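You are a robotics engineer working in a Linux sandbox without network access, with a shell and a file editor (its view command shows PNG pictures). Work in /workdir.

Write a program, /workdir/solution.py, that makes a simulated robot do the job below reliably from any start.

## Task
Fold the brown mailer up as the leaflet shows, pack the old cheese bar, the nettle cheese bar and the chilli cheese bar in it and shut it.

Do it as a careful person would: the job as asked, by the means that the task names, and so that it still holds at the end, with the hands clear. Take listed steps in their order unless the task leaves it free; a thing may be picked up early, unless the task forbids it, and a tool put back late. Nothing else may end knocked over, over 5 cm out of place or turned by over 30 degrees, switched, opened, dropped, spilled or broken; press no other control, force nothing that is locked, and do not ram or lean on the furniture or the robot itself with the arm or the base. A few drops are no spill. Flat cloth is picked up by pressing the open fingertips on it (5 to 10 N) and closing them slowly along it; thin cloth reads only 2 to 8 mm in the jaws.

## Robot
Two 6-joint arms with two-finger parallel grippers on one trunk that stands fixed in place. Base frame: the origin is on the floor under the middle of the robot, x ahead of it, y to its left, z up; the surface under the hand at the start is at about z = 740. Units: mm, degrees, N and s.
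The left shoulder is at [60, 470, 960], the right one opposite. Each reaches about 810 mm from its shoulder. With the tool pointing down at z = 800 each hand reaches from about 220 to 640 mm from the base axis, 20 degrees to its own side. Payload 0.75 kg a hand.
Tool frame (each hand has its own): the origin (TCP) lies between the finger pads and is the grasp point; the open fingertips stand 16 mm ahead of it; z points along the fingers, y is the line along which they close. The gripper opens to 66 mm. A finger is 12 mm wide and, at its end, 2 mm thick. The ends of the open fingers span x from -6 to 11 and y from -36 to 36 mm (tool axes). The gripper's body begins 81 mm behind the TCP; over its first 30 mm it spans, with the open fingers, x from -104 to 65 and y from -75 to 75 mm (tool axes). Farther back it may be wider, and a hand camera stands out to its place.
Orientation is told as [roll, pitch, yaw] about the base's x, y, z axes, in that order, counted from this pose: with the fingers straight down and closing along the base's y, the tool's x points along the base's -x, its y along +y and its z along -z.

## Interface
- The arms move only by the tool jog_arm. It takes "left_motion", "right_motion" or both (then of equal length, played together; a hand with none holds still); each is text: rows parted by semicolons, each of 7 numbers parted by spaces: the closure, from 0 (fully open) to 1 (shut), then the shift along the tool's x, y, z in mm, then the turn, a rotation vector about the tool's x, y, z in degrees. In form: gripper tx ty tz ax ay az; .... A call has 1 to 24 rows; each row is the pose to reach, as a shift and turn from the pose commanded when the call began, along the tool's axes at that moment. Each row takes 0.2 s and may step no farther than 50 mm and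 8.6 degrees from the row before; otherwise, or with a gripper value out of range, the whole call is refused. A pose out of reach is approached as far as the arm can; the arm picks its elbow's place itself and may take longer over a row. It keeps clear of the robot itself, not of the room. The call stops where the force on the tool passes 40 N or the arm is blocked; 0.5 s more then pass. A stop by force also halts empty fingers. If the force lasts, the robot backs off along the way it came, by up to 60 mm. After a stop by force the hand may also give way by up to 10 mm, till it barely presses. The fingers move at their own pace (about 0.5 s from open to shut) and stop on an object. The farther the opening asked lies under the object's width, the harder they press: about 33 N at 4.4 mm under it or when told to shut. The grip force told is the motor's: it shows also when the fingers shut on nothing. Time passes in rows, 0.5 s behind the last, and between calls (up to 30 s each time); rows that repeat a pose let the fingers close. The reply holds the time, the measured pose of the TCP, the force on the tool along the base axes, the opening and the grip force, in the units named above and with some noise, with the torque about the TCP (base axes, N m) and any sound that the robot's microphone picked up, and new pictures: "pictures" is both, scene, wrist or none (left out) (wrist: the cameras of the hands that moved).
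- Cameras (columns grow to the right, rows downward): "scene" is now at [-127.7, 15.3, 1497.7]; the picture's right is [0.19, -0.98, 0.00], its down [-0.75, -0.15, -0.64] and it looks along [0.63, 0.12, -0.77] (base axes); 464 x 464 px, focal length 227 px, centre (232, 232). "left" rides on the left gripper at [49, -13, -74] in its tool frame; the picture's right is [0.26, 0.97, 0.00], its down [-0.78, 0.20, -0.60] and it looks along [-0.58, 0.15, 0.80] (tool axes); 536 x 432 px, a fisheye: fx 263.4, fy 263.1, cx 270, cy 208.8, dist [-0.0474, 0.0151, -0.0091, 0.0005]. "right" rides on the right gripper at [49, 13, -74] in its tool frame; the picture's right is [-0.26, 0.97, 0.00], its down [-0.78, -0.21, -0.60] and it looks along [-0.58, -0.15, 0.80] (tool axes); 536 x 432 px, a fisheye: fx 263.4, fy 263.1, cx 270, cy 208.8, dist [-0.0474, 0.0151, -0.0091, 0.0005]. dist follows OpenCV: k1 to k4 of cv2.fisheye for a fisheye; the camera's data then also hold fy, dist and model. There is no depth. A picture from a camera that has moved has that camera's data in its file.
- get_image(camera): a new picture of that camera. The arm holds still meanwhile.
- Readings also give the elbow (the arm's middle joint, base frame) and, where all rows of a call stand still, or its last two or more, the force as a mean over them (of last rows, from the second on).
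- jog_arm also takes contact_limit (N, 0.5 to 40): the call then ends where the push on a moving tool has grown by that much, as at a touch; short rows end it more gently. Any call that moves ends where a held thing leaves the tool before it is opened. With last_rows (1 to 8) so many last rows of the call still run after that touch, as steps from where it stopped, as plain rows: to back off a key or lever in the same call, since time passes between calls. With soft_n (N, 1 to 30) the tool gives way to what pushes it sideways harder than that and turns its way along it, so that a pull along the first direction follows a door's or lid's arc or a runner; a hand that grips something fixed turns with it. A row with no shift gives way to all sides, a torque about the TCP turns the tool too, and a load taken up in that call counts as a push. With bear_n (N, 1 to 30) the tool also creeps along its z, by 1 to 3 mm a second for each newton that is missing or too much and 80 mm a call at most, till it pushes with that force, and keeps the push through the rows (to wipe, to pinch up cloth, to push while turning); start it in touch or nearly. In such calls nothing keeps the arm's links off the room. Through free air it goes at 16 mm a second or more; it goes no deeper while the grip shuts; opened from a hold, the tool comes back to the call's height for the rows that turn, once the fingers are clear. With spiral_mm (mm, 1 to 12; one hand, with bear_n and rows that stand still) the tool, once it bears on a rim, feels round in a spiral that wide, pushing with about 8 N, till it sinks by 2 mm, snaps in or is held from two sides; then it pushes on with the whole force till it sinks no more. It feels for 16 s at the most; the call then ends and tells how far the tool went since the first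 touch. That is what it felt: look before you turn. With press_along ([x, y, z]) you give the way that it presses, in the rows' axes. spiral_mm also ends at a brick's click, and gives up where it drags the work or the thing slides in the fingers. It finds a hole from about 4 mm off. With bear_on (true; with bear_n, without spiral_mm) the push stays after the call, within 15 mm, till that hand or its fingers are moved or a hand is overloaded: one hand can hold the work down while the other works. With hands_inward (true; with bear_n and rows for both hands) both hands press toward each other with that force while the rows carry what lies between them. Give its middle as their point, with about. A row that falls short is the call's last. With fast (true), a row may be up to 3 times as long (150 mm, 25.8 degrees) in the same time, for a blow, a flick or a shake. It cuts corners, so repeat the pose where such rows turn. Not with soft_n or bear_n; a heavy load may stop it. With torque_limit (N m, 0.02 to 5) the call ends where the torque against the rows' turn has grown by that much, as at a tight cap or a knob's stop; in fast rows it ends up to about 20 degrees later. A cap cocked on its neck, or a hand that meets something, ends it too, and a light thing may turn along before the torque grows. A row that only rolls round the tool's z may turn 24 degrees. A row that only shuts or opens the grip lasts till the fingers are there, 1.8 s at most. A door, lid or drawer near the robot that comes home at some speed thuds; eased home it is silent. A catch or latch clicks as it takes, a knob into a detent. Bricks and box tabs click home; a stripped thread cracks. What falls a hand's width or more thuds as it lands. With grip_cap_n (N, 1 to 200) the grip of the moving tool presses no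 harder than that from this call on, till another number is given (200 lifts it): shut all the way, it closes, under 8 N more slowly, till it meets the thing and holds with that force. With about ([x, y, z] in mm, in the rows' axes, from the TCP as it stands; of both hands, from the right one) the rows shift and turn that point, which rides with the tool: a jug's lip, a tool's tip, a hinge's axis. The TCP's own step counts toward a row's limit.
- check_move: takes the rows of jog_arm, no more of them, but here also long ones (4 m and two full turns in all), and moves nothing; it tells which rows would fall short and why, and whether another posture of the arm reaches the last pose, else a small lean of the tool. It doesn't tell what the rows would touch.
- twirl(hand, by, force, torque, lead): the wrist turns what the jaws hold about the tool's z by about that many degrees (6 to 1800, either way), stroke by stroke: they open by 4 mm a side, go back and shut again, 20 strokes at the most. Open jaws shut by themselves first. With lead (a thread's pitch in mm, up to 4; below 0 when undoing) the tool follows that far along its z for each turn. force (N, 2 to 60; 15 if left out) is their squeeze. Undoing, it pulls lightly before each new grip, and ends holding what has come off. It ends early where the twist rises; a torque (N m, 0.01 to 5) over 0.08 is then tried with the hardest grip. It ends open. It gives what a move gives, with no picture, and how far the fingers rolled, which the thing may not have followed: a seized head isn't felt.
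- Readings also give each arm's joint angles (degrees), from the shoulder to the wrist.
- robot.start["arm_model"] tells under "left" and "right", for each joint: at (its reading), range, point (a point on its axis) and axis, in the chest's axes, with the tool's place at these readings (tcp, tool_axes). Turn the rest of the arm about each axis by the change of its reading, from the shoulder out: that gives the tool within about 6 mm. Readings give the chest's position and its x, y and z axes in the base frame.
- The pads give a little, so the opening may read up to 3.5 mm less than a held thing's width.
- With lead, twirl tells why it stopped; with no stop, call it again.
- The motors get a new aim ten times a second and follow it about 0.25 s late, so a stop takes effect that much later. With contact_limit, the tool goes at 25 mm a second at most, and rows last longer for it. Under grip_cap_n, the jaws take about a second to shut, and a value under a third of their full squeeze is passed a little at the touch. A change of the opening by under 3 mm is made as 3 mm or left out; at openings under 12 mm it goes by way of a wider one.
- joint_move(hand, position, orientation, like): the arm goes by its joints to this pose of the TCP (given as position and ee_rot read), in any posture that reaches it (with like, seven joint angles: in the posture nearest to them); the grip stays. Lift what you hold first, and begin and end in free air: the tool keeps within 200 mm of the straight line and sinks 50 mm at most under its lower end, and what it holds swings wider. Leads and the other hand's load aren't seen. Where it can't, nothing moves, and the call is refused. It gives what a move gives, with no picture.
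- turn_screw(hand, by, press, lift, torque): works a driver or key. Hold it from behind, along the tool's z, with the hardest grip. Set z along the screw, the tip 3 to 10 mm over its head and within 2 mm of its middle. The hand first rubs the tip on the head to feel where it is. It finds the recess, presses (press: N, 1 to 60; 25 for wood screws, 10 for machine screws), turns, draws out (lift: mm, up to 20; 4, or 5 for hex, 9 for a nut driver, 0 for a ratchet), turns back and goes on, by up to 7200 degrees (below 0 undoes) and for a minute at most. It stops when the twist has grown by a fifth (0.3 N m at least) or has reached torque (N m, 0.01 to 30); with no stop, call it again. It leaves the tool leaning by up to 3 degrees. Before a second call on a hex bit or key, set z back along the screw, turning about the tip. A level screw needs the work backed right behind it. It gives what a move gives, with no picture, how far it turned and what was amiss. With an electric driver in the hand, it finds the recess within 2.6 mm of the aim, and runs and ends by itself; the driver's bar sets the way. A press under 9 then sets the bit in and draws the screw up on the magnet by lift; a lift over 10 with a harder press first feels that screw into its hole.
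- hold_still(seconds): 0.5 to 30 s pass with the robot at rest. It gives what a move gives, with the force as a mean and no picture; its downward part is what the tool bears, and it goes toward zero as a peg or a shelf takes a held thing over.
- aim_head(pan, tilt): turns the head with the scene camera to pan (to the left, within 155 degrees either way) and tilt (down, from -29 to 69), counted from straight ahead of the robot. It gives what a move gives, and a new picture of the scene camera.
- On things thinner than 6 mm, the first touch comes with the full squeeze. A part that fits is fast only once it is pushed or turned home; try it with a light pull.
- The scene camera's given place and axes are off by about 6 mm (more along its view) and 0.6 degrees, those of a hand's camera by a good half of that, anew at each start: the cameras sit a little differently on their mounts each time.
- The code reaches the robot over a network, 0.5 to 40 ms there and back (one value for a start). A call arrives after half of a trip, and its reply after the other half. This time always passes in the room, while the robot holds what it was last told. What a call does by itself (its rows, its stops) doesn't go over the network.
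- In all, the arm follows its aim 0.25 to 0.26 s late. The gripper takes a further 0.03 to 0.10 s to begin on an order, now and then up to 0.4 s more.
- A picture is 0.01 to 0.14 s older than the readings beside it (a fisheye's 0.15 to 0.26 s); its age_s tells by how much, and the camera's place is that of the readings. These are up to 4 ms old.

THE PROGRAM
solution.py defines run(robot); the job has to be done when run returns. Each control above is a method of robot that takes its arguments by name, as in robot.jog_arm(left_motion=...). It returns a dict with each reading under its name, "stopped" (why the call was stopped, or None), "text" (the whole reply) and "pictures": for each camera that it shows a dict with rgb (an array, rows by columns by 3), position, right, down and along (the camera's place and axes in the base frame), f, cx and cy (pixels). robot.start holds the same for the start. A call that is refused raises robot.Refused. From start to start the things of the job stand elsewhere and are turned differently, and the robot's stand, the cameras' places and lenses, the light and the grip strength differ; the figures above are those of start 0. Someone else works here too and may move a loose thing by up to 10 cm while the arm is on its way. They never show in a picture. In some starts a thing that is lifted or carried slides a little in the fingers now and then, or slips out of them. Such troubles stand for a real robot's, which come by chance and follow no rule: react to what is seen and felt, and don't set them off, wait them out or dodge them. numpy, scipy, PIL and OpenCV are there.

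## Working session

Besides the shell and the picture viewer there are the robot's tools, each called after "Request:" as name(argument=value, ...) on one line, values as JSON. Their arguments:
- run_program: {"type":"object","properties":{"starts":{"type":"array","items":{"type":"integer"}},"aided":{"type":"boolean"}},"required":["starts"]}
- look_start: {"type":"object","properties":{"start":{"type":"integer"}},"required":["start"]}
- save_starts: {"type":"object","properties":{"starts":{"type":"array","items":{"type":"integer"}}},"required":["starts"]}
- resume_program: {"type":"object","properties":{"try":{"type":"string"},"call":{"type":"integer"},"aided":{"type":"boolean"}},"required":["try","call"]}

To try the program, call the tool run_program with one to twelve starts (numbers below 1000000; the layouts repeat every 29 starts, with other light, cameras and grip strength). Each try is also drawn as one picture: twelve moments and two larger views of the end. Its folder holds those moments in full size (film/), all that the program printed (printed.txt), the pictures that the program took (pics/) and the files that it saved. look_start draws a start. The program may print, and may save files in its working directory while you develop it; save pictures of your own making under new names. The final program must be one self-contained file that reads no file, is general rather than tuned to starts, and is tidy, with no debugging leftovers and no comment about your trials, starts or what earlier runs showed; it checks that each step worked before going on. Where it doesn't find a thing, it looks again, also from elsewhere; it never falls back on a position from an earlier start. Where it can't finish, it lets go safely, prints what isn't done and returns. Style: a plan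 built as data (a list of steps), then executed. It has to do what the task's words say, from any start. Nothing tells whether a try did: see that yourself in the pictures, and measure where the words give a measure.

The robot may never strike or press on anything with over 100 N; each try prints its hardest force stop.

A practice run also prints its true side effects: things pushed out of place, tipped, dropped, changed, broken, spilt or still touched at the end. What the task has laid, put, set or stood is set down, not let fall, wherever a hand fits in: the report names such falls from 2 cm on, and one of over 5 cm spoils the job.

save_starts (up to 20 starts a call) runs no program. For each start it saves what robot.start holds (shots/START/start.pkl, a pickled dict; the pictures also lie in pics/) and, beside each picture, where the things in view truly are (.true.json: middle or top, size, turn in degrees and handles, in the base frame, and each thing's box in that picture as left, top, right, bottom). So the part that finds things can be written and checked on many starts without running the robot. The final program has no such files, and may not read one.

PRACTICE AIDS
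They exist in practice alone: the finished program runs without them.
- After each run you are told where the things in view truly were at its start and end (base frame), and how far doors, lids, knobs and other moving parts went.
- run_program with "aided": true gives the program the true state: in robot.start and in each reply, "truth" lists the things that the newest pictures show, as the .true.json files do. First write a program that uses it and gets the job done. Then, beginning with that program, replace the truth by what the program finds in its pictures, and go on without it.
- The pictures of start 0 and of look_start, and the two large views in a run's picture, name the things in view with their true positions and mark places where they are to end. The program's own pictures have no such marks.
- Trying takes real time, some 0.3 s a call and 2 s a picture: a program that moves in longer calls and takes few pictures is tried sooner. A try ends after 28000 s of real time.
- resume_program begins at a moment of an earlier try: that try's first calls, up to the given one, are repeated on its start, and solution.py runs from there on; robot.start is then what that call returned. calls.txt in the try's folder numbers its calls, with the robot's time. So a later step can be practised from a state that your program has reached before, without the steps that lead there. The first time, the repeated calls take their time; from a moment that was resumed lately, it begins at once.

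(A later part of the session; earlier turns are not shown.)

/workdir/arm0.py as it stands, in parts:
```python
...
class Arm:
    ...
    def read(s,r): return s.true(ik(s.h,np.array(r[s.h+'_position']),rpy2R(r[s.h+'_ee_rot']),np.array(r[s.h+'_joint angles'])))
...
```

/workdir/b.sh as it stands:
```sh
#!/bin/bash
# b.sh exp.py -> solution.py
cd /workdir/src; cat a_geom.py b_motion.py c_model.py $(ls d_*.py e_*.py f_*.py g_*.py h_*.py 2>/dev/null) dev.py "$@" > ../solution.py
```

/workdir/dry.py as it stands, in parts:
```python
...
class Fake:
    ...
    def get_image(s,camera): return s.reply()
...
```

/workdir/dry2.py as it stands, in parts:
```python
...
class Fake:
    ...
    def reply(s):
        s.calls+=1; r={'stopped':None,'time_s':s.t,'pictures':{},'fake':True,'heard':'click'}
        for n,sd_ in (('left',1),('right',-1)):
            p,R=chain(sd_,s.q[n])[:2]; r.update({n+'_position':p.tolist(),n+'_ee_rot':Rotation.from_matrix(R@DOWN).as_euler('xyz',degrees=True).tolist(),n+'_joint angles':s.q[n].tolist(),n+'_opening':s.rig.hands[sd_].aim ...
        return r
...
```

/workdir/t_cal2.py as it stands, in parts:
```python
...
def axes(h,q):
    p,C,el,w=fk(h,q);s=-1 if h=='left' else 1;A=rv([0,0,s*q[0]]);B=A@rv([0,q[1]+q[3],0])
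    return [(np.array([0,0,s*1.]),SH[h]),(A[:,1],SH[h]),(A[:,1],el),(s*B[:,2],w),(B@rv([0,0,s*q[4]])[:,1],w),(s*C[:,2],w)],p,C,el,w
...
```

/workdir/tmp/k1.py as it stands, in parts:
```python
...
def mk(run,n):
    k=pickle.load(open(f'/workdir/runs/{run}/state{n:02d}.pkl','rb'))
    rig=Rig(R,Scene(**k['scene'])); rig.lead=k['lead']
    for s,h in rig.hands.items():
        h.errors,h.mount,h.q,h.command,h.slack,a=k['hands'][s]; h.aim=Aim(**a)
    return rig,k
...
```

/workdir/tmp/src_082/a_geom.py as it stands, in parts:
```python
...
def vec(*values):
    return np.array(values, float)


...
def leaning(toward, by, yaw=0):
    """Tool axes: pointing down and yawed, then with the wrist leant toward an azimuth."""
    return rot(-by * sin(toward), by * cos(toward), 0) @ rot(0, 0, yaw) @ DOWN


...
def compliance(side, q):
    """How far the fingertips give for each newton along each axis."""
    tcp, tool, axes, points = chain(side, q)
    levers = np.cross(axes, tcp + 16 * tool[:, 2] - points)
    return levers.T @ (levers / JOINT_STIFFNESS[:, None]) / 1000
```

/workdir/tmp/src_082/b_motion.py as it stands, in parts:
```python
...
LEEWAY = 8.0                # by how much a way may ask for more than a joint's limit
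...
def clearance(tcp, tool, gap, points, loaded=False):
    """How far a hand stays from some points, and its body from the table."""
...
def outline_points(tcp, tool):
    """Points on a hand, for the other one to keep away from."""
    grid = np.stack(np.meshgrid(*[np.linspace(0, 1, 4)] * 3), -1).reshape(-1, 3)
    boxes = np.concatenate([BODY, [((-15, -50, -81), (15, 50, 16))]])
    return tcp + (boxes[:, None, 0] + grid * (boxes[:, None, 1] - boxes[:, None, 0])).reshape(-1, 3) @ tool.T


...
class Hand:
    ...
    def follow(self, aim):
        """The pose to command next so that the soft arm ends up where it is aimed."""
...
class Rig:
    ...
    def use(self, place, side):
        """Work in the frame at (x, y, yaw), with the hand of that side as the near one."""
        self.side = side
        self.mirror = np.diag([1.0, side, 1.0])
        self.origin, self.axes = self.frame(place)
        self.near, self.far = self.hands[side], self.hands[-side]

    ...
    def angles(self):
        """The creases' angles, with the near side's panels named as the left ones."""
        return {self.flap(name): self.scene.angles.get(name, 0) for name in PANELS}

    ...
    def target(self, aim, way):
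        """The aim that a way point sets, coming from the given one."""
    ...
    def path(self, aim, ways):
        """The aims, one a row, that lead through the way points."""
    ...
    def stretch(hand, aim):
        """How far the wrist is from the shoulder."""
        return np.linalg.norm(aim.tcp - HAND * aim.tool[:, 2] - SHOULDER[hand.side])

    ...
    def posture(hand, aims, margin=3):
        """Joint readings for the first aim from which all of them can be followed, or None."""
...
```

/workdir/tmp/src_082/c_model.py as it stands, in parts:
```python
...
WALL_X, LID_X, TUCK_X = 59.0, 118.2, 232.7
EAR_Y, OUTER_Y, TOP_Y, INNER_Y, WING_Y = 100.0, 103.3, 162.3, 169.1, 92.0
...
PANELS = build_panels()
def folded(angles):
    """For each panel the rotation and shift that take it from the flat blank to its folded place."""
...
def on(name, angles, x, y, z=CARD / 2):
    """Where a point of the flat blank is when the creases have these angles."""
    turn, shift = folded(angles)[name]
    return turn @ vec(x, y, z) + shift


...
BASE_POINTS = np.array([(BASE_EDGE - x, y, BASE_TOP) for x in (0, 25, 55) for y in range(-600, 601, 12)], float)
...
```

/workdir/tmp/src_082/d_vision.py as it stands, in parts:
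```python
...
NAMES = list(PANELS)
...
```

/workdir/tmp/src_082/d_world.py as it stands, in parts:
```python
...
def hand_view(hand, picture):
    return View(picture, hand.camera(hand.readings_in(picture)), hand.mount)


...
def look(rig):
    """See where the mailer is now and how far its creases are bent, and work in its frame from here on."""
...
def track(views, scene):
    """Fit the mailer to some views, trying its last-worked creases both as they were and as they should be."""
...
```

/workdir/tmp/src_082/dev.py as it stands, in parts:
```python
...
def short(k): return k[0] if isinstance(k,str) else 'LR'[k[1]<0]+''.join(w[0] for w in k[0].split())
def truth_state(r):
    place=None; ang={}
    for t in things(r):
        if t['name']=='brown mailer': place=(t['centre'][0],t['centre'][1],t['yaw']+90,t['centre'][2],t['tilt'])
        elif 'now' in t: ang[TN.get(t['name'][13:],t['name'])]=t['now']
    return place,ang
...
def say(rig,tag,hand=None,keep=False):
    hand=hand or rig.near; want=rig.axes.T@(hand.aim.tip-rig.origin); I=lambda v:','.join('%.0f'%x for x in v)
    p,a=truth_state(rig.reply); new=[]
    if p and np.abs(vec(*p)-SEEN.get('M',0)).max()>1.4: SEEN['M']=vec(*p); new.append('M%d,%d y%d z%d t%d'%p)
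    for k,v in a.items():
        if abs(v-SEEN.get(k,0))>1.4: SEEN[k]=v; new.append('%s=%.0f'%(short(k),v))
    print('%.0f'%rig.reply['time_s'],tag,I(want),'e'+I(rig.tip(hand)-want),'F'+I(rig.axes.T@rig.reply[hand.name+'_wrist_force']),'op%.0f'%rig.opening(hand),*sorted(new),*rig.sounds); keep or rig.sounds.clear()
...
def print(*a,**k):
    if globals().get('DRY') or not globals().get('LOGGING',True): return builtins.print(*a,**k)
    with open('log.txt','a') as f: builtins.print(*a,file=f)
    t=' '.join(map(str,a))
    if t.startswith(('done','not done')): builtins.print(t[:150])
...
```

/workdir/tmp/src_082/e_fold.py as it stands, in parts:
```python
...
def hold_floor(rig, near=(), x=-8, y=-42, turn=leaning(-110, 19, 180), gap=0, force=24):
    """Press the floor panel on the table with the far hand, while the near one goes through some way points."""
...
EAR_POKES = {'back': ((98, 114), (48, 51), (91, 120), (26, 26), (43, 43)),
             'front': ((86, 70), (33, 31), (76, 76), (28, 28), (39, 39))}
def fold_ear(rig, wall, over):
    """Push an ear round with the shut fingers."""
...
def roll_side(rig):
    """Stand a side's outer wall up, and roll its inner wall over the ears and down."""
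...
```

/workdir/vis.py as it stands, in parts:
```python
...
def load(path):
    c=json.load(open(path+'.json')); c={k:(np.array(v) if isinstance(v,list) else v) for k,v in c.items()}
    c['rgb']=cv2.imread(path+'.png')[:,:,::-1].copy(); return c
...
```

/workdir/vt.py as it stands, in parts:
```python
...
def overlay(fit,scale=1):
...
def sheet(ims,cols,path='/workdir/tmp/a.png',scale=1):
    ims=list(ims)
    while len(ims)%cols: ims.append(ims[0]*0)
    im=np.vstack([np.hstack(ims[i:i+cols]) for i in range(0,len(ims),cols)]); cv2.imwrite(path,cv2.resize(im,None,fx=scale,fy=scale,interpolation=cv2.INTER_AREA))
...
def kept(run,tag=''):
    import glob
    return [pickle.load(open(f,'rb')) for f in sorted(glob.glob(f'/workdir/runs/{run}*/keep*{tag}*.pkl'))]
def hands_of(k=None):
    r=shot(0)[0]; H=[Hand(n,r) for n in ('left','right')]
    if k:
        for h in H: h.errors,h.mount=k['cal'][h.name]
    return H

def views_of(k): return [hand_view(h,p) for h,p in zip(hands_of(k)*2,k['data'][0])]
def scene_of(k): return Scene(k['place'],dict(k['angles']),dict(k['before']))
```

```bash
cd /workdir && cat > tmp/k2.py <<'E'
exec(open('/workdir/tmp/k1.py').read().split("if __name__")[0])
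import glob
def state_of(run,step,last=False):
    ns=[i+1 for i,f in enumerate(sorted(glob.glob(f'/workdir/runs/{run}/state*.pkl'))) if pickle.load(open(f,'rb'))['step']==step]
    return ns[-1 if last else 0]
def trace(run,step,fn,side,every=1,upto=99,rows=30):
    n=state_of(run,step); rig,k=mk(run,n); rig.use(rig.scene.place,side or rig.lead); print(run,step,n,rig.scene.place)
    cnt=[0]
    def jump(hand,way,then=()):
        aim=rig.target(hand.aim,way); aim.gap,aim.grip=hand.aim.gap,hand.aim.grip
        q=rig.posture(hand,[aim]+rig.path(aim,then))
        if q is None: q=rig.posture(hand,[aim]+rig.path(aim,then),-LEEWAY)
        hand.q,hand.aim=q,aim
    def move(near=(),far=(),**o):
        cnt[0]+=1
        if cnt[0]>upto: raise Stop
        for hand,ways in ((rig.near,near),(rig.far,far)):
            if not ways: continue
            print(' move',cnt[0],hand.name)
            for i,a in enumerate(rig.path(hand.aim,ways)):
                hand.follow(a); o_=rig.hands[-hand.side].aim
                if i<rows and i%every==0: print('   ',i+1,np.round(rig.axes.T@(a.tip-rig.origin)),'base %.0f other %.0f table %.0f'%(clearance(a.tcp+(0,0,500),a.tool,a.gap,BASE_POINTS+(0,0,500)),clearance(a.tcp+(0,0,500),a.tool,a.gap,outline_points(o_.tcp,o_.tool)+(0,0,500)),clearance(a.tcp,a.tool,a.gap,np.zeros((0,3)))),np.round(hand.q),'str %.0f'%rig.stretch(hand,a))
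    rig.jump,rig.move,rig.press,rig.wait=jump,move,lambda *a:None,lambda *a:None
    globals()['say']=lambda *a,**k:None; globals()['look']=lambda r:None
    try: fn(rig)
    except Stop: pass
if __name__=='__main__':
    def f(rig):
        hold_floor(rig,x=-26); fold_ear(rig,'front',142)
    trace('082_start21','fold the right ears in',f,-1,upto=2,rows=16)
    trace('082_start16','roll the right side wall in',lambda rig:(rig.scene.angles.update({('inner',-1):18}),roll_side(rig)),-1,upto=3,rows=12)
E
python3 tmp/k2.py
```

```text
082_start21 fold the right ears in 7 [370.5  -10.41   3.94]
 move 1 left
    1 [ -31. -242.  116.] base 50 other 50 table 50 [  42.   -0.    0.  132.    2.   30. -110.] str 302
    2 [ -32. -213.  112.] base 50 other 50 table 50 [  45.    4.    0.  128.    2.   31. -111.] str 320
    3 [ -33. -185.  108.] base 50 other 50 table 50 [  47.    7.    0.  123.    3.   31. -113.] str 339
    4 [ -35. -157.  105.] base 50 other 50 table 50 [  50.   11.    0.  119.    4.   32. -115.] str 360
    5 [ -36. -129.  101.] base 50 other 50 table 50 [  52.   15.    0.  114.    5.   33. -117.] str 381
    6 [ -37. -100.   97.] base 50 other 50 table 50 [  53.   19.    0.  108.    5.   35. -119.] str 403
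    7 [-38. -72.  93.] base 50 other 50 table 50 [  55.   23.    0.  102.    6.   37. -122.] str 426
    8 [-35. -64.  73.] base 50 other 50 table 50 [  55.   27.    0.  101.    7.   35. -122.] str 431
    9 [-32. -57.  52.] base 47 other 50 table 50 [  55.   30.    0.   99.    7.   33. -122.] str 437
    10 [-29. -49.  32.] base 33 other 50 table 50 [  55.   34.    0.   97.    7.   31. -122.] str 444
    11 [-26. -42.  12.] base 28 other 50 table 50 [  55.   38.    0.   95.    7.   30. -123.] str 451
    12 [-26. -42.   8.] base 27 other 50 table 50 [  55.   38.    0.   95.    7.   29. -123.] str 451
    13 [-26. -42.   3.] base 27 other 50 table 50 [  55.   39.    0.   95.    7.   29. -123.] str 451
 move 2 right
    1 [-89. 245. 103.] base 50 other 50 table 50 [ 19.   4.   0. 137.  52.  43.  54.] str 278
    2 [-89. 220.  87.] base 50 other 50 table 50 [ 24.   8.   0. 136.  57.  38.  53.] str 282
    3 [-89. 195.  70.] base 50 other 50 table 50 [ 29.  12.   0. 134.  62.  35.  52.] str 289
    4 [-89. 170.  54.] base 50 other 50 table 50 [ 33.  17.   0. 132.  67.  32.  50.] str 300
    5 [-89. 162.  48.] base 50 other 50 table 50 [ 35.  18.   0. 131.  69.  31.  50.] str 303
    6 [-89. 154.  42.] base 49 other 50 table 50 [ 36.  20.   0. 130.  70.  30.  49.] str 308
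    7 [-89. 146.  36.] base 45 other 50 table 50 [ 37.  21.   0. 129.  72.  29.  48.] str 312
    8 [-89. 138.  30.] base 42 other 50 table 50 [ 39.  23.   0. 128.  74.  28.  48.] str 316
    9 [-89. 130.  24.] base 39 other 50 table 50 [ 40.  25.   0. 127.  75.  28.  47.] str 321
    10 [-79. 135.  26.] base 49 other 50 table 50 [ 38.  25.   0. 126.  72.  29.  49.] str 327
    11 [-69. 139.  28.] base 50 other 50 table 50 [ 36.  25.   0. 125.  70.  30.  50.] str 333
    12 [-63. 139.  29.] base 50 other 50 table 50 [ 36.  25.   0. 123.  68.  30.  51.] str 338
    13 [-57. 139.  30.] base 50 other 50 table 50 [ 35.  26.   0. 122.  67.  31.  53.] str 343
    14 [-52. 136.  32.] base 50 other 50 table 50 [ 35.  26.   0. 121.  65.  32.  55.] str 350
    15 [-46. 134.  33.] base 50 other 50 table 50 [ 35.  27.   0. 119.  63.  33.  56.] str 356
    16 [-41. 131.  34.] base 50 other 50 table 50 [ 35.  27.   0. 117.  61.  34.  59.] str 365
082_start16 roll the right side wall in 8 [372.22   6.42  -7.03]
 move 1 right
    1 [-12. 261.  63.] base 50 other 50 table 50 [ 17.  14.   0. 141.  83.  38.  40.] str 263
    2 [-12. 255.  51.] base 50 other 50 table 50 [ 18.  17.   0. 140.  87.  37.  36.] str 265
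    3 [-12. 248.  38.] base 50 other 50 table 47 [ 19.  20.   0. 139.  92.  37.  32.] str 269
    4 [-12. 242.  26.] base 50 other 50 table 35 [ 20.  23.   0. 138.  96.  36.  29.] str 273
    5 [-12. 240.  18.] base 50 other 50 table 27 [ 21.  25.   0. 138.  98.  36.  26.] str 275
    6 [-12. 239.  10.] base 50 other 50 table 19 [ 21.  26.   0. 138. 100.  36.  24.] str 277
    7 [-12. 238.   2.] base 50 other 50 table 11 [ 21.  28.   0. 137. 102.  36.  21.] str 279
 move 1 left
    1 [ -29. -242.  116.] base 50 other 50 table 50 [  31.    4.    0.  125.   16.   34. -143.] str 331
    2 [ -27. -213.  112.] base 50 other 50 table 50 [  35.    7.    0.  122.   16.   34. -143.] str 344
    3 [ -26. -185.  108.] base 50 other 50 table 50 [  38.   10.    0.  119.   16.   35. -143.] str 359
    4 [ -24. -157.  105.] base 50 other 50 table 50 [  41.   13.    0.  115.   16.   36. -143.] str 376
    5 [ -23. -129.  101.] base 50 other 50 table 50 [  44.   17.    0.  110.   16.   37. -144.] str 394
    6 [ -21. -100.   97.] base 50 other 50 table 50 [  46.   20.    0.  106.   16.   38. -145.] str 413
    7 [-20. -72.  93.] base 50 other 50 table 50 [  49.   24.    0.  100.   16.   40. -146.] str 433
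    8 [-17. -64.  73.] base 50 other 50 table 50 [  49.   27.    0.   99.   16.   38. -146.] str 437
    9 [-14. -57.  52.] base 50 other 50 table 50 [  50.   31.    0.   98.   17.   36. -146.] str 442
    10 [-11. -50.  32.] base 50 other 50 table 50 [  50.   34.    0.   96.   17.   34. -147.] str 449
    11 [ -8. -42.  12.] base 50 other 50 table 50 [  50.   38.    0.   94.   18.   33. -147.] str 456
    12 [ -8. -42.   8.] base 50 other 50 table 50 [  50.   38.    0.   94.   18.   32. -147.] str 456
 move 2 right
    1 [-12. 234.   2.] base 50 other 50 table 11 [ 22.  28.   0. 137. 103.  36.  22.] str 281
    2 [-12. 230.   2.] base 50 other 50 table 11 [ 22.  28.   0. 136. 103.  36.  22.] str 283
    3 [-12. 226.   2.] base 50 other 50 table 11 [ 23.  29.   0. 136. 103.  36.  23.] str 285
 move 3 right
    1 [-12. 221.   9.] base 50 other 50 table 18 [ 24.  27.   0. 136. 102.  35.  25.] str 286
    2 [-12. 217.  17.] base 50 other 50 table 26 [ 25.  26.   0. 136. 100.  35.  28.] str 287
    3 [-12. 212.  23.] base 50 other 50 table 32 [ 25.  25.   0. 135.  99.  34.  31.] str 288
    4 [-12. 208.  30.] base 50 other 50 table 39 [ 26.  23.   0. 135.  97.  34.  34.] str 290
    5 [-12. 203.  36.] base 50 other 50 table 45 [ 27.  22.   0. 134.  95.  33.  37.] str 292
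    6 [-12. 198.  43.] base 50 other 50 table 50 [ 28.  21.   0. 134.  94.  33.  40.] str 295
    7 [-12. 192.  49.] base 50 other 50 table 50 [ 28.  21.   0. 133.  93.  33.  41.] str 297
    8 [-12. 187.  56.] base 50 other 50 table 50 [ 29.  20.   0. 133.  92.  33.  43.] str 299
    9 [-12. 181.  62.] base 50 other 50 table 50 [ 30.  19.   0. 133.  92.  34.  44.] str 301
    10 [-13. 176.  66.] base 50 other 50 table 50 [ 30.  19.   0. 132.  93.  34.  38.] str 302
    11 [-14. 171.  70.] base 50 other 50 table 50 [ 31.  19.   0. 132.  94.  34.  32.] str 303
    12 [-15. 165.  73.] base 50 other 50 table 50 [ 31.  19.   0. 132.  95.  34.  26.] str 305
```

View /workdir/runs/082_start16/film/10_652s.png

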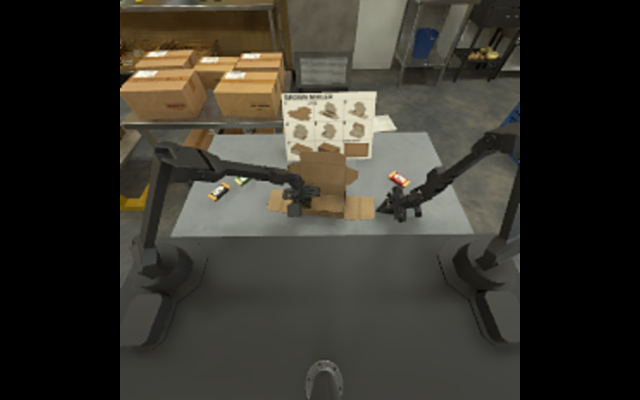

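```bash
cd /workdir && cat > tmp/k3.py <<'E'
exec(open('/workdir/tmp/k2.py').read().split("if __name__")[0])
for s in (14,15,16,17,18,21,23,24,26,27,28):
    run='082_start%d'%s; n=state_of(run,'fold the right ears in'); rig,k=mk(run,n)
    ks=[x for x in kept(run+'/','look') if x['time']<=k['time']+.1] if 0 else [pickle.load(open(f,'rb')) for f in sorted(glob.glob(f'/workdir/runs/{run}/keep*look.pkl'))]
    kk=[x for x in ks if x['time']<=k['time']+.1][-1]
    p,a=truth_state(dict(truth=kk['truth']))
    A=rig.scene.angles
    print(s,'lead',rig.lead,np.round(rig.scene.place),np.round(rig.scene.place-p[:3],1),'front %.0f(%.0f) Rfe %.0f(%.0f)'%(A['front'],a.get('front',999),A['front ear',-1],a.get(('front ear',-1),999)), np.round(rig.hands[-1].errors[6:12],1))
E
python3 tmp/k3.py; grep -n "moved\|chilli" runs/082_start16/log.txt | cut -c1-150; grep -B3 -A6 "roll the right" runs/082_start28/log.txt | cut -c1-150 | head -30
```

```text
4:    chilli 0.75 [ 502.1 -252.     4. ]
11:    chilli 0.76 [ 496.1 -246.     4. ]
16:   moved old [440.  460.  -31.3]
21:   moved nettle [520.  360.  -41.9]
23:    chilli right 0 4 0.85 [ 494.1 -244.1    4. ] [ 1.  -0.2  0. ]
26:   moved chilli [ 500.  -360.    42.4]
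37:293 moved 68,126,28 e-1,3,-4 F-8,3,3 op2 M369,6 y-2 z741 t0
83:not done: roll the right side wall in; roll the left side wall in; pack the old cheese bar; pack the nettle cheese bar; pack the chilli cheese bar;
508 front -90,140,85 e0,-0,2 F3,-4,-5 op0 f=85
515 back 85,190,110 e0,-1,1 F7,-2,-3 op0 Rw=2 b=84
532 LOOK 374,8,-3 d-0.2,0.7,-0.3 m0.93/1246 f=86? b=84? Ri=4(-0)
== 532 roll the right side wall in lead 1
547 pinch -8,166,1 e-0,3,0 F-6,7,30 op58
556 lifted -8,166,1 e-0,5,1 F-6,9,31 op54 Ri=32
571 LOOK 375,12,-2 d-0.7,0.1,0.1 m0.94/1267 Ri=18(13)
585 hold -8,-42,3 e0,0,-0 F1,1,26 op0 M367,8 y-3 z741 t0 Ri=13
595 bent -25,85,53 e0,-1,-0 F-4,5,11 op34 Rbe=93 Rfe=94 Ri=41 Ro=91 Rt=86
   shut (90.3,69.6,110.4) foot 96.9,2.9 op8.2 ff30 F [4. 7. 1.]Traceback (most recent call last):
  File "/workdir/tmp/k3.py", line 1, in <module>
    exec(open('/workdir/tmp/k2.py').read().split("if __name__")[0])
    ~~~~^^^^^^^^^^^^^^^^^^^^^^^^^^^^^^^^^^^^^^^^^^^^^^^^^^^^^^^^^^^
  File "<string>", line 1
    exec(open('/workdir/tmp/k1.py').read().split("
                                                 ^
SyntaxError: unterminated string literal (detected at line 1)
```

```bash
cd /workdir && python3 - <<'E'
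a=open('tmp/k1.py').read().split("if __name__")[0]
b=open('tmp/k2.py').read().split('\n',1)[1].split("if __name__")[0]
open('tmp/kk.py','w').write(a+b)
s=open('tmp/k3.py').read().split('\n',1)[1]; open('tmp/k3.py','w').write("exec(open('/workdir/tmp/kk.py').read())\n"+s)
E
python3 tmp/k3.py
```

```text
14 lead -1 [374.  -8.   2.] [ 5.5 -7.3 -0.6] front 78(999) Rfe -10(-9) [-0.3  0.1 -0.2 -1.4  0.2 -0.7]
15 lead -1 [366.  -9.   6.] [-2.7  1.9  0. ] front 78(999) Rfe -10(-12) [-0.5 -0.6 -0.5  2.5  1.3 -0.7]
16 lead 1 [372.   7.  -7.] [ 5.9  2.2 -0.1] front 77(999) Rfe -4(-4) [ 0.6  0.2 -1.  -1.7 -1.5  1.3]
17 lead -1 [368.  -9.   7.] [0.9 2.4 0.5] front 78(999) Rfe -10(-10) [-0.2 -0.2 -0.1  1.  -0.5 -0.3]
18 lead -1 [368.  -9.   5.] [ 3.1 -1.3  0.2] front 78(999) Rfe -10(-10) [-0.8 -0.2 -1.   2.4  0.7 -1.4]
21 lead -1 [371. -10.   4.] [-0.5 -3.4 -1.1] front 78(999) Rfe -9(-9) [-0.2  0.2  0.1 -1.8  1.1 -2.1]
23 lead -1 [373.  -8.   5.] [0.3 1.1 0.8] front 78(999) Rfe -9(-9) [-0.3  0.1 -0.5  1.4 -0.1 -0.4]
24 lead -1 [376.  -5.   1.] [4.8 3.5 0.1] front 78(999) Rfe -11(-11) [ 0.2  1.1 -0.5 -0.6 -1.3  1.3]
26 lead 1 [367.  10.  -6.] [ 7.5 -3.1 -0.8] front 79(999) Rfe -10(-10) [-0.2 -0.3 -0.  -1.4 -1.5 -1.2]
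27 lead -1 [368.  -9.   6.] [-3.5  0.5  0. ] front 78(999) Rfe -11(-11) [-0.5 -0.7  0.2  1.9  1.  -1.2]
28 lead 1 [374.   8.  -3.] [7.8 4.3 0.4] front 78(999) Rfe -7(-8) [ 0.6 -0.1 -1.  -1.  -2.9 -1.1]
```

```bash
cd /workdir && cat > tmp/k4.py <<'E'
exec(open('/workdir/tmp/kk.py').read())
rig,k=mk('082_start21',7); rig.use(rig.scene.place,-1); A=rig.angles
def poke(angle,wall='front'):
    ear=wall+' ear',1
    toward, lean, yaw, out, along = (np.interp(angle, (30, 150), pair) for pair in EAR_POKES[wall])
    angles = {**A, ear: angle}
    return on(ear, angles, (WALL_X + out) * (1 if wall == 'back' else -1), EAR_Y + along, -3), leaning(toward, lean, yaw)
T,S=folded(A)['front ear',1]
for x,y in PANELS['front ear',1].outline: print(np.round(T@vec(x,y,1.5)+S))
for a in (-33,0,18,35):
    p,R=poke(a); print(a,np.round(p),np.round(R.T,2).tolist())
    for x,y in PANELS['front ear',1].outline[2:5]: print('     ear corner in tool',np.round((T@vec(x,y,1.5)+S-p)@R+(4.5,0,16)))
E
python3 tmp/k4.py
cat > src/x1.py <<'E'
_fe=fold_ear
def fold_ear(rig,wall,over):
    if wall=='back': return _fe(rig,wall,over)
    mv=rig.move
    def slow(near=(),far=(),**o):
        rig.move=mv
        for i,w in enumerate(near[:5]):
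            mv([w]); say(rig,'w%d'%i)
            r=rig.robot.get_image(camera='right'); r=rig.robot.get_image(camera='left')
        raise SystemExit
    rig.move=slow
    try: _fe(rig,wall,over)
    except Trouble as t: print(t); say(rig,'stop'); print(rig.reply['text']); raise SystemExit
E
python3 res.py 082_start21 7 1 "fold the right ears in" x1.py
```

```text
[-60. 100.   5.]
[-71. 100.  58.]
[-75. 130.  55.]
[-76. 155.  41.]
[-70. 155.   7.]
[-68. 151.   4.]
-33 [-89. 130.  24.] [[-0.23, -0.81, 0.54], [-0.97, 0.21, -0.09], [-0.04, -0.54, -0.84]]
     ear corner in tool [ 19. -17. -11.]
     ear corner in tool [-10.  -9. -12.]
     ear corner in tool [-29. -12.  15.]
0 [-69. 139.  28.] [[-0.23, -0.81, 0.54], [-0.97, 0.21, -0.09], [-0.04, -0.54, -0.84]]
     ear corner in tool [28.  1. -2.]
     ear corner in tool [-0.  9. -3.]
     ear corner in tool [-20.   6.  24.]
18 [-57. 138.  30.] [[-0.23, -0.81, 0.54], [-0.97, 0.21, -0.09], [-0.04, -0.54, -0.84]]
     ear corner in tool [29. 13.  1.]
     ear corner in tool [ 1. 21. -1.]
     ear corner in tool [-19.  18.  27.]
35 [-46. 135.  33.] [[-0.23, -0.81, 0.54], [-0.97, 0.22, -0.09], [-0.04, -0.54, -0.84]]
     ear corner in tool [27. 25.  1.]
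     ear corner in tool [-1. 33. -1.]
     ear corner in tool [-21.  29.  27.]
082_start21 fold the right ears in call 364
```

```bash
cd /workdir && python3 - <<'E'
exec(open('/workdir/tmp/kk.py').read())
q=vec(22,28,0,137,103,36,22); C=compliance(-1,q); print(np.round(C,2)); K=np.linalg.inv(C); print(np.round(K,2)); print(K@vec(0,12,0))
rig,k=mk('082_start16',8); print(rig.hands[-1].errors, rig.hands[1].errors)
E
for d in runs/082_start*; do echo $d $(grep -E "pinch -8" $d/log.txt | awk '{print $3,$4}') ; done; grep -n "" runs/082_start16/printed.txt | head
```

```text
[[ 1.96 -0.66  0.49]
 [-0.66  1.5   0.46]
 [ 0.49  0.46  0.77]]
[[ 1.13  0.88 -1.25]
 [ 0.88  1.51 -1.47]
 [-1.25 -1.47  2.98]]
[ 10.62  18.16 -17.68]
[-0.21  0.07  1.03 -0.25  0.78  0.28  0.57  0.16 -1.03 -1.71 -1.47  1.33 -0.67  0.33 -1.42 -0.07 -0.08] [ 0.23 -0.15 -3.35 -0.29  0.21 -0.08  0.16  0.57 -0.6  -2.42 -0.48 -1.49 -0.67 -0.21 -0.46 -0.05  0.02]
runs/082_start14 -8,166,3 e-1,1,-0 -8,166,1 e-1,1,-0
runs/082_start15 -8,166,1 e-2,1,0 -8,166,2 e-2,2,-0
runs/082_start16 -8,166,4 e0,2,-0
runs/082_start17 -8,166,0 e-2,2,-0 -8,166,2 e-1,0,-0
runs/082_start18 -8,166,2 e0,1,-0 -8,166,1 e-1,2,0
runs/082_start21 -8,166,2 e-2,1,-0 -8,166,2 e-0,1,-0
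runs/082_start23 -8,166,1 e-0,2,0 -8,166,1 e-0,2,0
runs/082_start24 -8,166,2 e-2,0,0 -8,166,1 e-1,1,-0
runs/082_start25
runs/082_start26 -8,166,1 e-0,3,-0 -8,166,1 e-0,1,0
runs/082_start27 -8,166,1 e-1,2,-0 -8,166,1 e0,2,-0
runs/082_start28 -8,166,1 e-0,3,0 -8,166,2 e-0,2,-0
1:not done: roll the right side wall in; roll the left side wall in; pack the old cheese bar; pack the nettle cheese bar; pack the chilli cheese bar; be
```

```bash
cd /workdir && python3 - <<'E'
import glob,re
for d in sorted(glob.glob('runs/082_*')+glob.glob('runs/078_*')):
    Z={1:[],-1:[]}
    for l in open(d+'/log.txt'):
        if l.startswith('=='):
            lead=int(l.split()[-1]); side=1 if 'left' in l else -1 if 'right' in l or 'stand' in l else lead
        m=re.match(r'\d+ (hold|pinch|ridge) (-?\d+),(-?\d+),(-?\d+) e(-?\d+),(-?\d+),(-?\d+)',l)
        if m: Z[-side if m[1]=='hold' else side].append(m[1][0]+str(int(m[4])+int(m[7])))
    print(d[5:],'L',*Z[1],'| R',*Z[-1])
E
```

```text
078_start1 L p0 p2 h3 h3 h3 p2 r61 | R h6 h4 h3 p2 r61 h2
078_start10 L h4 h3 h2 h2 h2 p2 r60 | R p1 p2 h3 p1 r61 h2
078_start13 L p0 p1 h2 h2 h1 p1 r60 | R h6 h4 h3 p2 r61 h3
078_start2 L p0 | R
078_start4 L h5 h3 h2 h2 h2 p2 r62 | R p1 p3 h3 p2 r62 h3
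078_start5 L p-1 p1 h1 h1 h1 p0 r36 r42 | R h5 h3 h2 p1 r61 h1 h1 h1
078_start6 L p0 p1 h2 h2 h2 p0 r60 | R h6 h4 h3 p3 r62 h3
078_start8 L p1 p2 h3 h3 h3 p1 r61 | R h5 h4 h3 p2 r61 h3
078_start9 L h2 h1 h0 h-1 h-1 p-2 r57 | R p2 p2 h2 p2 r62 h2
082_start14 L h5 h3 h2 h2 h2 p1 r61 | R p3 p3 h4 p3 r63 h3
082_start15 L h5 h3 h2 h2 h2 p2 r61 | R p0 p2 h2 p1 r61 h2
082_start16 L p0 p1 h2 h2 h1 h2 h1 | R h5 h5 h3 p4
082_start17 L h4 h3 h2 h2 h2 h2 p2 r62 | R p0 p0 p2 h2 p0 r60 h2
082_start18 L h4 h3 h2 h2 h2 h2 p1 r61 | R p1 p3 h3 p2 r61 h3
082_start21 L h5 h3 h2 h2 h2 h2 p2 r60 | R p1 p2 h3 p2 r61 h2
082_start23 L h4 h3 h2 h2 h2 p1 r60 | R p1 p3 h3 p1 r61 h2
082_start24 L h4 h3 h2 h2 h2 p1 r60 | R p2 p3 h3 p2 r61 h3
082_start25 L h19 h18 h27 | R p2
082_start26 L p0 p1 h2 h2 h2 p1 r61 | R h5 h3 h3 p1 r61 h2
082_start27 L h5 h3 h2 h2 h2 p1 r60 | R p1 p2 h3 p1 r60 h2
082_start28 L p1 p2 h3 h3 h3 p2 r62 | R h6 h3 h3 p1 r62 h2
```

```bash
cd /workdir && for s in 28 14 17 21 23 24 26; do echo "## $s"; awk '/^==.*bend the tuck square/{p=1} p' runs/082_start$s/log.txt | cut -c1-140 | grep -v " in \| over "; done; for d in runs/082_* runs/078_*; do grep -B1 -m1 "raise the back" $d/log.txt | head -1 | cut -c1-30 | tr '\n' ' '; grep -m1 found $d/log.txt | cut -d'l' -f2- | cut -c1-60; done
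```

```text
## 28
== 1064 bend the tuck square lead 1
1087 off 22,150,215 e3,0,10 F8,-4,-1 op66 M377,6 y-3 z741 t0 l=-0 t=87
1097 LOOK 386,11,-2 d0.8,0.7,0.0 m0.95/1229 l=0 t=87 Lw=85(92) Rw=85(92)
1110 carried -47,20,66 e-5,-2,1 F-1,-2,5 op43 b=91 l=72 t=112
1124 pressed -10,20,62 e0,2,-2 F-3,5,11 op64 M379,7 y-3 z741 t0 l=91 t=89
1127 off -10,170,147 e-2,0,-2 F6,-4,-2 op65
1135 LOOK 387,11,-2 d-0.4,0.7,-0.1 m0.80/1501 l=85(91) t=87 Lw=85(92) Rw=85(92)
== 1135 press the lid home lead 1
1158 pressed -24,10,62 e-4,2,-4 F-2,3,21 op0
1161 off -24,160,147 e1,0,-1 F6,-5,-2 op0 l=80 t=98
1172 LOOK 387,11,-3 d-0.6,1.0,-0.3 m0.92/1520 l=82 t=86(98) Lw=85(92) Rw=85(92)
== 1172 press the lid home lead 1
1194 pressed -24,10,62 e-4,2,-4 F-2,3,20 op0 l=91 t=88
1198 off -24,160,147 e-1,0,-1 F6,-4,-2 op0 l=80 t=98
1208 LOOK 387,11,-2 d-0.6,0.8,-0.2 m0.92/1518 l=82 t=87(98) Lw=85(92) Rw=85(92)
== 1208 press the lid home lead 1
1231 pressed -24,10,62 e-3,1,-3 F-1,1,21 op0 l=91 t=88
1234 off -24,160,147 e-0,-0,2 F6,-4,-2 op0 l=80 t=98
1245 LOOK 387,11,-3 d-1.5,0.8,-0.3 m0.92/1514 l=81 t=87(98) Lw=85(92) Rw=85(92)
== 1245 press the lid home lead 1
1268 pressed -24,10,62 e-3,2,-4 F-0,-0,20 op0 l=91 t=88
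1271 off -24,160,147 e-2,-0,1 F6,-5,-2 op0
1282 LOOK 387,11,-3 d-0.9,0.5,-0.2 m0.82/1170 l=90 t=91 Lw=85(92) Rw=85(92)
done
## 14
== 1136 bend the tuck square lead -1
1158 off 23,150,216 e-2,-1,1 F9,-6,0 op65 l=-1 t=90
1168 LOOK 390,-14,3 d1.0,-1.0,0.4 m0.96/1238 l=-1 t=92 Lw=87(92) Rw=85(91)
1180 carried -47,20,66 e-3,-2,1 F-1,-1,7 op42 M386,-6 y4 z741 t0 l=72 t=114
1195 pressed -10,20,62 e0,3,-1 F-4,5,11 op65 l=92 t=91
1198 off -10,170,147 e1,1,-0 F7,-4,-3 op66
1206 LOOK 391,-13,3 d-0.9,-1.1,-0.3 m0.90/1475 l=77 t=99 Lw=87(92) Rw=85(91)
== 1206 press the lid home lead -1
1230 pressed -24,10,62 e-3,2,-4 F3,-5,18 op0
1233 off -24,160,147 e-1,-0,-2 F6,-6,-3 op0
1243 LOOK 392,-13,3 d-0.1,-1.1,-0.3 m0.79/1416 l=86(91) t=106(90) Lw=87(92) Rw=84(91)
done
## 17
== 1182 bend the tuck square lead -1
1206 off 23,150,216 e1,-1,10 F7,-6,1 op65 l=-1 t=88
1216 LOOK 384,-8,7 d1.1,-1.3,0.2 m0.95/1203 l=-0 t=88 Lw=82(88) Rw=85(92)
1229 carried -47,20,66 e-2,-2,1 F-0,-0,6 op42 b=91 l=71 t=117
1243 pressed -10,20,62 e-1,2,-2 F-3,3,11 op64 M384,-11 y7 z741 t0 l=91 t=89
1246 off -10,170,147 e0,1,-1 F7,-2,-3 op65
1254 LOOK 385,-9,7 d0.3,-1.3,0.3 m0.81/1165 l=90 t=93(89) Lw=82(89) Rw=85(92)
== 1254 press the lid home lead -1
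1277 pressed -24,10,62 e-2,3,-4 F1,-1,19 op0
1280 off -24,160,147 e-0,-0,-1 F5,-8,-1 op0
1292 LOOK 384,-9,7 d0.2,-1.4,0.4 m0.83/1166 l=90 t=91 Lw=82(89) Rw=85(92)
done
## 21
== 1242 bend the tuck square lead -1
1265 off 21,150,215 e2,-2,9 F7,-5,1 op65 l=-0 t=88
1275 LOOK 392,-2,8 d1.2,-1.9,-0.2 m0.95/1233 l=0 t=88 Lw=88(93) Rw=86(93)
1288 carried -47,20,66 e-3,-3,1 F1,-0,6 op41 M394,4 y9 z741 t0 b=91 l=72 t=110
1302 pressed -10,20,62 e-2,2,-2 F-4,4,11 op66 M392,1 y9 z741 t0 l=92 t=88
1306 off -10,170,147 e-0,1,-1 F8,-3,-3 op66
1313 LOOK 392,-3,8 d-0.3,-2.0,-0.2 m0.92/1547 l=82 t=83(97) Lw=88(93) Rw=86(93)
== 1313 press the lid home lead -1
1337 pressed -24,10,62 e-2,2,-4 F-0,-1,19 op0
1340 off -24,160,147 e-1,0,-1 F4,-6,-3 op0
1351 LOOK 392,-3,8 d-0.2,-2.1,-0.2 m0.82/1519 l=85(91) t=116(88) Lw=88(93) Rw=86(93)
done
## 23
== 1086 bend the tuck square lead -1
1109 off 23,150,216 e3,-2,-2 F7,-6,0 op65 l=-1 t=89
1118 LOOK 392,-20,3 d0.3,0.4,0.0 m0.94/1227 l=-1 t=89 Lw=85(93) Rw=88(94)
1131 carried -47,20,66 e-4,-1,2 F-1,-1,6 op43 b=91 l=71 t=114
1145 pressed -10,20,62 e-1,3,-2 F-4,5,10 op65 l=91 t=89
1149 off -10,170,147 e-2,1,-2 F7,-4,-3 op66
1156 LOOK 392,-21,3 d-0.7,-0.6,0.1 m0.79/1445 l=86(91) t=93(89) Lw=85(93) Rw=87(94)
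== 1156 press the lid home lead -1
1179 pressed -24,10,62 e-4,2,-5 F-1,4,20 op0
1183 off -24,160,147 e-1,-2,-1 F6,-6,-3 op0
1194 LOOK 391,-21,3 d-0.8,0.4,0.1 m0.79/1496 l=86(91) t=103(89) Lw=85(93) Rw=87(94)
done
## 24
== 1187 bend the tuck square lead -1
1210 off 22,150,215 e1,0,-1 F9,-6,0 op66 l=-1 t=88
1220 LOOK 393,-5,6 d-0.4,0.3,-0.0 m0.94/1227 l=-1 t=88 Lw=87(92) Rw=85(91)
1233 carried -47,20,66 e-3,-2,1 F0,-2,5 op42 M392,-8 y6 z741 t0 b=91 l=72
1247 pressed -10,20,62 e-1,1,-1 F-4,5,12 op64 M392,-10 y6 z741 t0 l=91 t=89
1250 off -10,170,147 e-1,1,-1 F7,-4,-2 op64
1258 LOOK 396,-6,6 d-1.8,0.3,-0.6 m0.81/1163 l=90 t=91(88) Lw=87(92) Rw=85(91)
== 1258 press the lid home lead -1
1280 pressed -24,10,62 e-2,3,-4 F0,1,19 op0
1284 off -24,160,147 e0,-0,0 F5,-7,-2 op0
1294 LOOK 396,-6,6 d-1.6,1.2,-0.6 m0.80/1170 l=90 t=92(89) Lw=87(92) Rw=85(91)
done
## 26
== 1187 bend the tuck square lead 1
1210 off 22,150,216 e3,-0,10 F10,-5,0 op65 t=87
1220 LOOK 387,15,-4 d-0.0,-1.2,0.5 m0.92/1216 l=-0 t=88 Lw=83(93) Rw=87(92)
1233 carried -47,20,66 e-4,-3,1 F1,-2,6 op41 M380,18 y-4 z741 t0 b=91 l=71 t=111
1247 pressed -10,20,62 e-2,2,-3 F-4,5,10 op64 l=91 t=89
1250 off -10,170,147 e0,0,3 F7,-3,-2 op65
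1258 LOOK 388,15,-4 d-0.8,-0.4,0.2 m0.80/1162 l=91 t=94(88) Lw=83(93) Rw=87(92)
== 1258 press the lid home lead 1
1280 pressed -24,10,62 e-1,2,-4 F2,-1,18 op0
1283 off -24,160,147 e0,-1,1 F7,-5,-2 op0
1294 LOOK 389,14,-4 d-0.8,-0.7,0.2 m0.80/1169 l=91 t=92(88) Lw=83(93) Rw=87(92)
done
237 LOOK 297,-64,-8 d-1.1,0.4, eaflet [ 658. -229.  740.] [ 756.  188. 1020.]
200 LOOK 293,-73,-8 d-0.8,0.2, eaflet [ 655.  -242.5  740. ] [ 708.  167. 1020.]
229 LOOK 292,70,9 d-0.4,0.3,-0 eaflet [ 640. -244.  740.] [ 694.5  167.  1020. ]
209 LOOK 302,-63,-8 d0.5,-1.1, eaflet [ 679. -103.  740.] [ 800.6  208.6 1020. ]
191 LOOK 298,-70,-9 d-0.6,0.3, eaflet [ 649. -317.  740.] [ 690.   89. 1020.]
256 LOOK 297,-71,-6 d-0.4,-0.7 eaflet [ 664.  -108.1  740. ] [ 705.  305. 1020.]
163 LOOK 297,-74,-8 d0.1,-0.3, eaflet [ 655.  -215.5  740. ] [ 735.  191. 1020.]
239 LOOK 300,-72,-7 d-0.9,0.5, eaflet [ 670. -274.  740.] [ 726.  137. 1020.]
227 LOOK 281,-74,-7 d-1.3,-0.2 eaflet [ 601.  -231.1  740. ] [ 685.8  185.  1020. ]
203 LOOK 299,70,8 d0.1,-0.4,-0 eaflet [ 631.  -177.2  740. ] [ 686.2  224.  1020. ]
223 LOOK 299,-65,-9 d-0.7,0.3, eaflet [ 619. -328.  740.] [ 699.   89. 1020.]
161 LOOK 300,71,6 d-0.9,-0.2,0 eaflet [ 670.  -104.5  740. ] [ 756.  314. 1020.]
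162 LOOK 300,74,5 d-0.0,-0.7,0 eaflet [ 727.  -227.8  740. ] [ 786.  182. 1020.]
231 LOOK 297,-71,-8 d-0.7,-0.4 eaflet [ 688.  -280.3  740. ] [ 808.8  257.  1020. ]
164 LOOK 299,65,7 d-0.6,-0.7,0 eaflet [ 631.  -233.5  740. ] [ 705.  170. 1020.]
203 LOOK 298,64,7 d0.2,0.3,0.2 eaflet [691.  -3. 740.] [ 735.  404. 1020.]
264 LOOK 302,-71,-7 d-1.0,0.5, eaflet [ 640. -286.  740.] [ 711.  122. 1020.]
228 LOOK 298,71,7 d-1.0,0.2,0. eaflet [ 652.  -230.1  740. ] [ 772.1  317.  1020. ]
192 LOOK 295,62,12 d0.1,0.1,0. eaflet [ 730. -241.  740.] [ 786.  170. 1020.]
193 LOOK 295,61,9 d-0.5,-0.7,0 eaflet [682.  71. 740.] [ 735.  332. 1020.]
278 LOOK 294,-67,-6 d-0.2,0.1, eaflet [ 631.  -294.1  740. ] [ 674.8  116.  1020. ]
```

```bash
cd /workdir && cat > tmp/k5.py <<'E'
exec(open('/workdir/tmp/kk.py').read())
def looks(run): return [pickle.load(open(f,'rb')) for f in sorted(glob.glob(f'/workdir/runs/{run}/keep*look.pkl'))]
if __name__=='__main__':
    for s in (28,14,17,21,23,24,26):
        for k in looks('082_start%d'%s)[-6:]:
            p,a=truth_state(dict(truth=k['truth']))
            if a.get('lid',0)>60: print(s,'%.0f'%k['time'],' '.join('%s=%.1f'%(short(n),v) for n,v in a.items() if 'ear' not in n[0] and n[0] not in('top','inner')))
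    k=looks('082_start23')[-1]; sc=scene_of(k); sc.fixed={n for n in NAMES if n in('front','back') or n[0] in('outer','top','inner','front ear','back ear')}
    fit=track(views_of(k),sc); print(fit.match,fit.angles['lid'],fit.angles['tuck'])
    sheet([im[100:750,150:950] for im in overlay(fit,2)],2,scale=.8)
E
python3 tmp/k5.py
```

```text
28 1135 Ro=89.5 Lo=89.5 Rw=92.2 Lw=92.0 l=91.1 b=91.2 t=88.5
28 1172 Lw=92.0 Rw=92.2 Lo=89.5 Ro=89.5 l=80.5 t=97.5 b=91.1
28 1208 Rw=92.2 Lw=92.0 Ro=89.5 Lo=89.5 l=80.4 t=97.6 b=91.0
28 1245 Rw=92.2 Lw=92.0 Ro=89.5 Lo=89.5 l=80.2 t=97.7 b=91.0
28 1282 Ro=89.5 Lo=89.5 Rw=92.2 Lw=92.0 l=91.0 b=91.1 t=88.6
14 1206 Lw=92.3 Rw=91.1 Lo=89.5 Ro=89.5 l=75.7 t=100.2 b=90.8 f=89.4
14 1243 Lo=89.5 Lw=92.3 Ro=89.5 Rw=91.1 l=91.1 b=91.2 t=89.5 f=89.3
17 1254 Lo=89.5 Lw=89.0 Ro=89.5 Rw=91.9 l=90.8 b=91.2 t=89.0
17 1292 Lo=89.5 Lw=89.0 Ro=89.5 Rw=91.9 l=90.9 b=91.2 t=88.7
21 1313 Lw=93.3 Rw=92.6 Lo=89.5 Ro=89.5 l=80.6 t=97.4 b=90.8 f=89.4
21 1351 Lo=89.5 Lw=93.3 Ro=89.5 Rw=92.6 l=91.2 b=91.0 t=88.4 f=89.4
23 1156 Lo=89.5 Lw=93.3 Ro=89.5 Rw=93.8 l=90.8 b=91.1 t=88.8
23 1194 Lo=89.5 Lw=93.3 Ro=89.5 Rw=93.8 l=90.8 b=91.0 t=88.8
24 1258 Lo=89.5 Ro=89.5 Rw=91.1 Lw=92.2 l=91.1 b=91.1 t=88.5 f=89.3
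24 1294 Lo=89.5 Lw=92.2 Ro=89.5 Rw=91.1 l=90.9 b=91.1 t=88.6
26 1258 Ro=89.5 Rw=92.3 Lo=89.5 Lw=93.2 l=91.1 b=91.2 t=88.5 f=89.2
26 1294 Ro=89.5 Rw=92.3 Lo=89.5 Lw=93.2 l=91.1 b=91.2 t=88.5
0.7881016042780749 85.59801422880362 102.62206456673759
```

View /workdir/tmp/a.png

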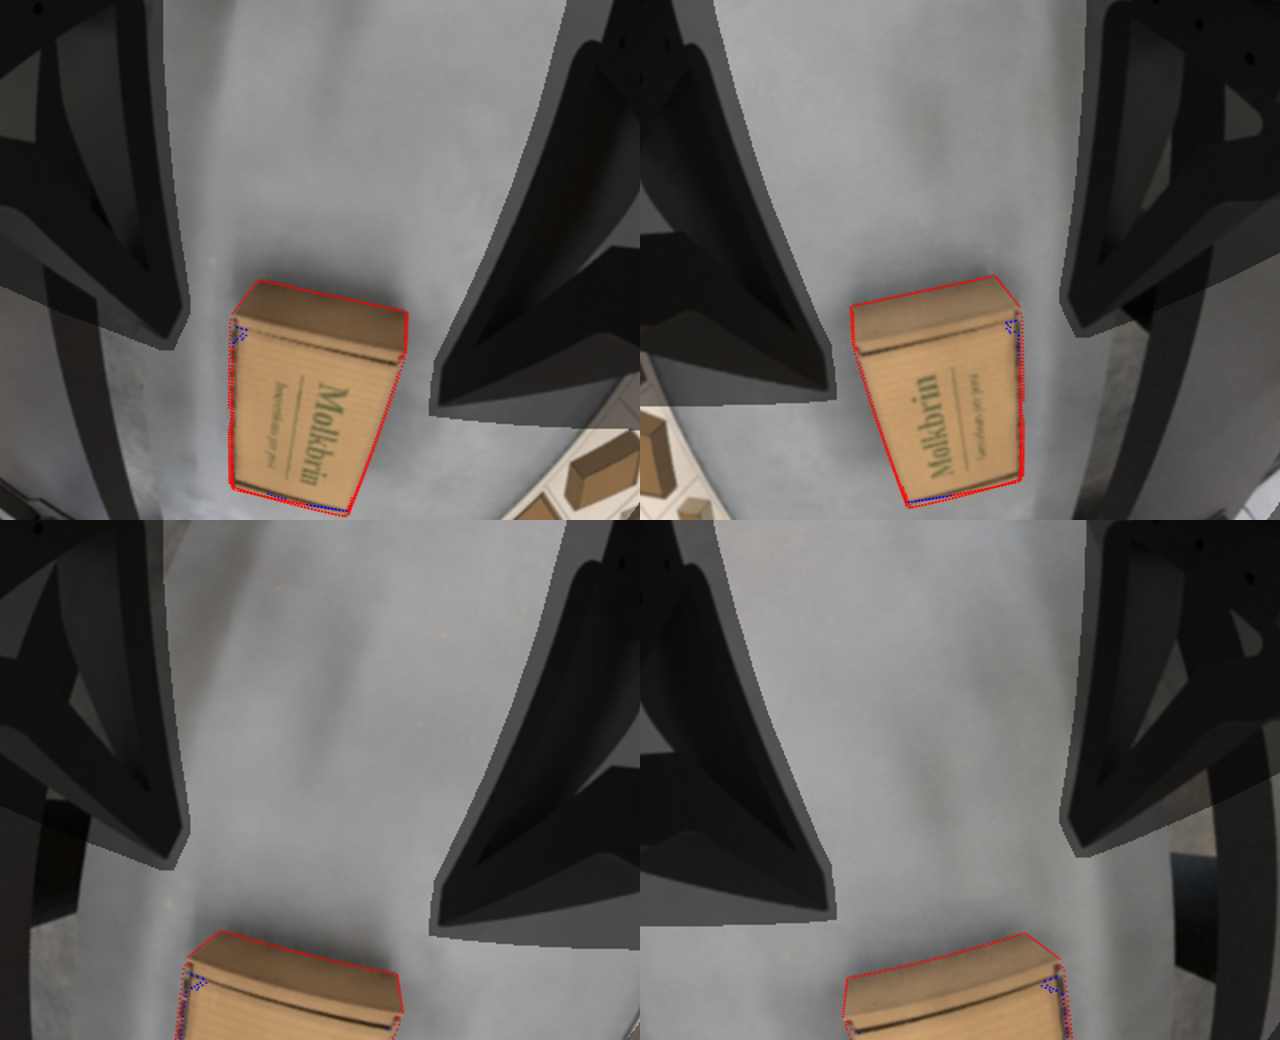

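```bash
cd /workdir && nproc && cat > tmp/k6.py <<'E'
import os; os.environ['OMP_NUM_THREADS']='1'; os.environ['OPENBLAS_NUM_THREADS']='1'
exec(open('/workdir/tmp/kk.py').read())
cv2.setNumThreads(1)
from multiprocessing import Pool
def job(f):
    k=pickle.load(open(f,'rb')); p,a=truth_state(dict(truth=k['truth'])); out=[]
    for dz in (0,2):
        sc=scene_of(k); sc.fixed={n for n in NAMES if sc.angles.get(n,0) in (87,92,90,89.5,89) and n not in sc.before}
        H=hands_of(k)
        for h in H: h.errors=h.errors+np.eye(17)[2]*dz
        fit=track([hand_view(h,pic) for h,pic in zip(H*2,k['data'][0])],sc); A=fit.angles
        out.append((fit.match,[abs(A[n]-v) for n,v in a.items() if n in sc.before],[abs(A[n]-v) for n,v in a.items() if n not in sc.before and n not in sc.fixed and n in A],[A[n]-v for n,v in a.items() if n in sc.before and n[0]=='inner' and v<40]))
    return out
fs=sum((sorted(glob.glob(f'/workdir/runs/082_start{s}/keep*look.pkl'))[3:19:2] for s in (16,14,28,17,21,26)),[])
t=time.time()
with Pool(4) as P: R_=P.map(job,fs)
for i in (0,1):
    print('dz',2*i,'match %.3f'%np.mean([r[i][0] for r in R_]),*['%.2f/%.1f'%(np.mean(v),np.max(v)) for v in (sum((r[i][j] for r in R_),[]) for j in (1,2,3))])
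print(len(fs),time.time()-t)
E
python3 tmp/k6.py
```

```text
2
dz 0 match 0.924 2.69/12.7 1.37/7.0 6.89/12.7
dz 2 match 0.944 2.33/10.2 1.32/6.0 4.89/10.2
47 71.40284848213196
```

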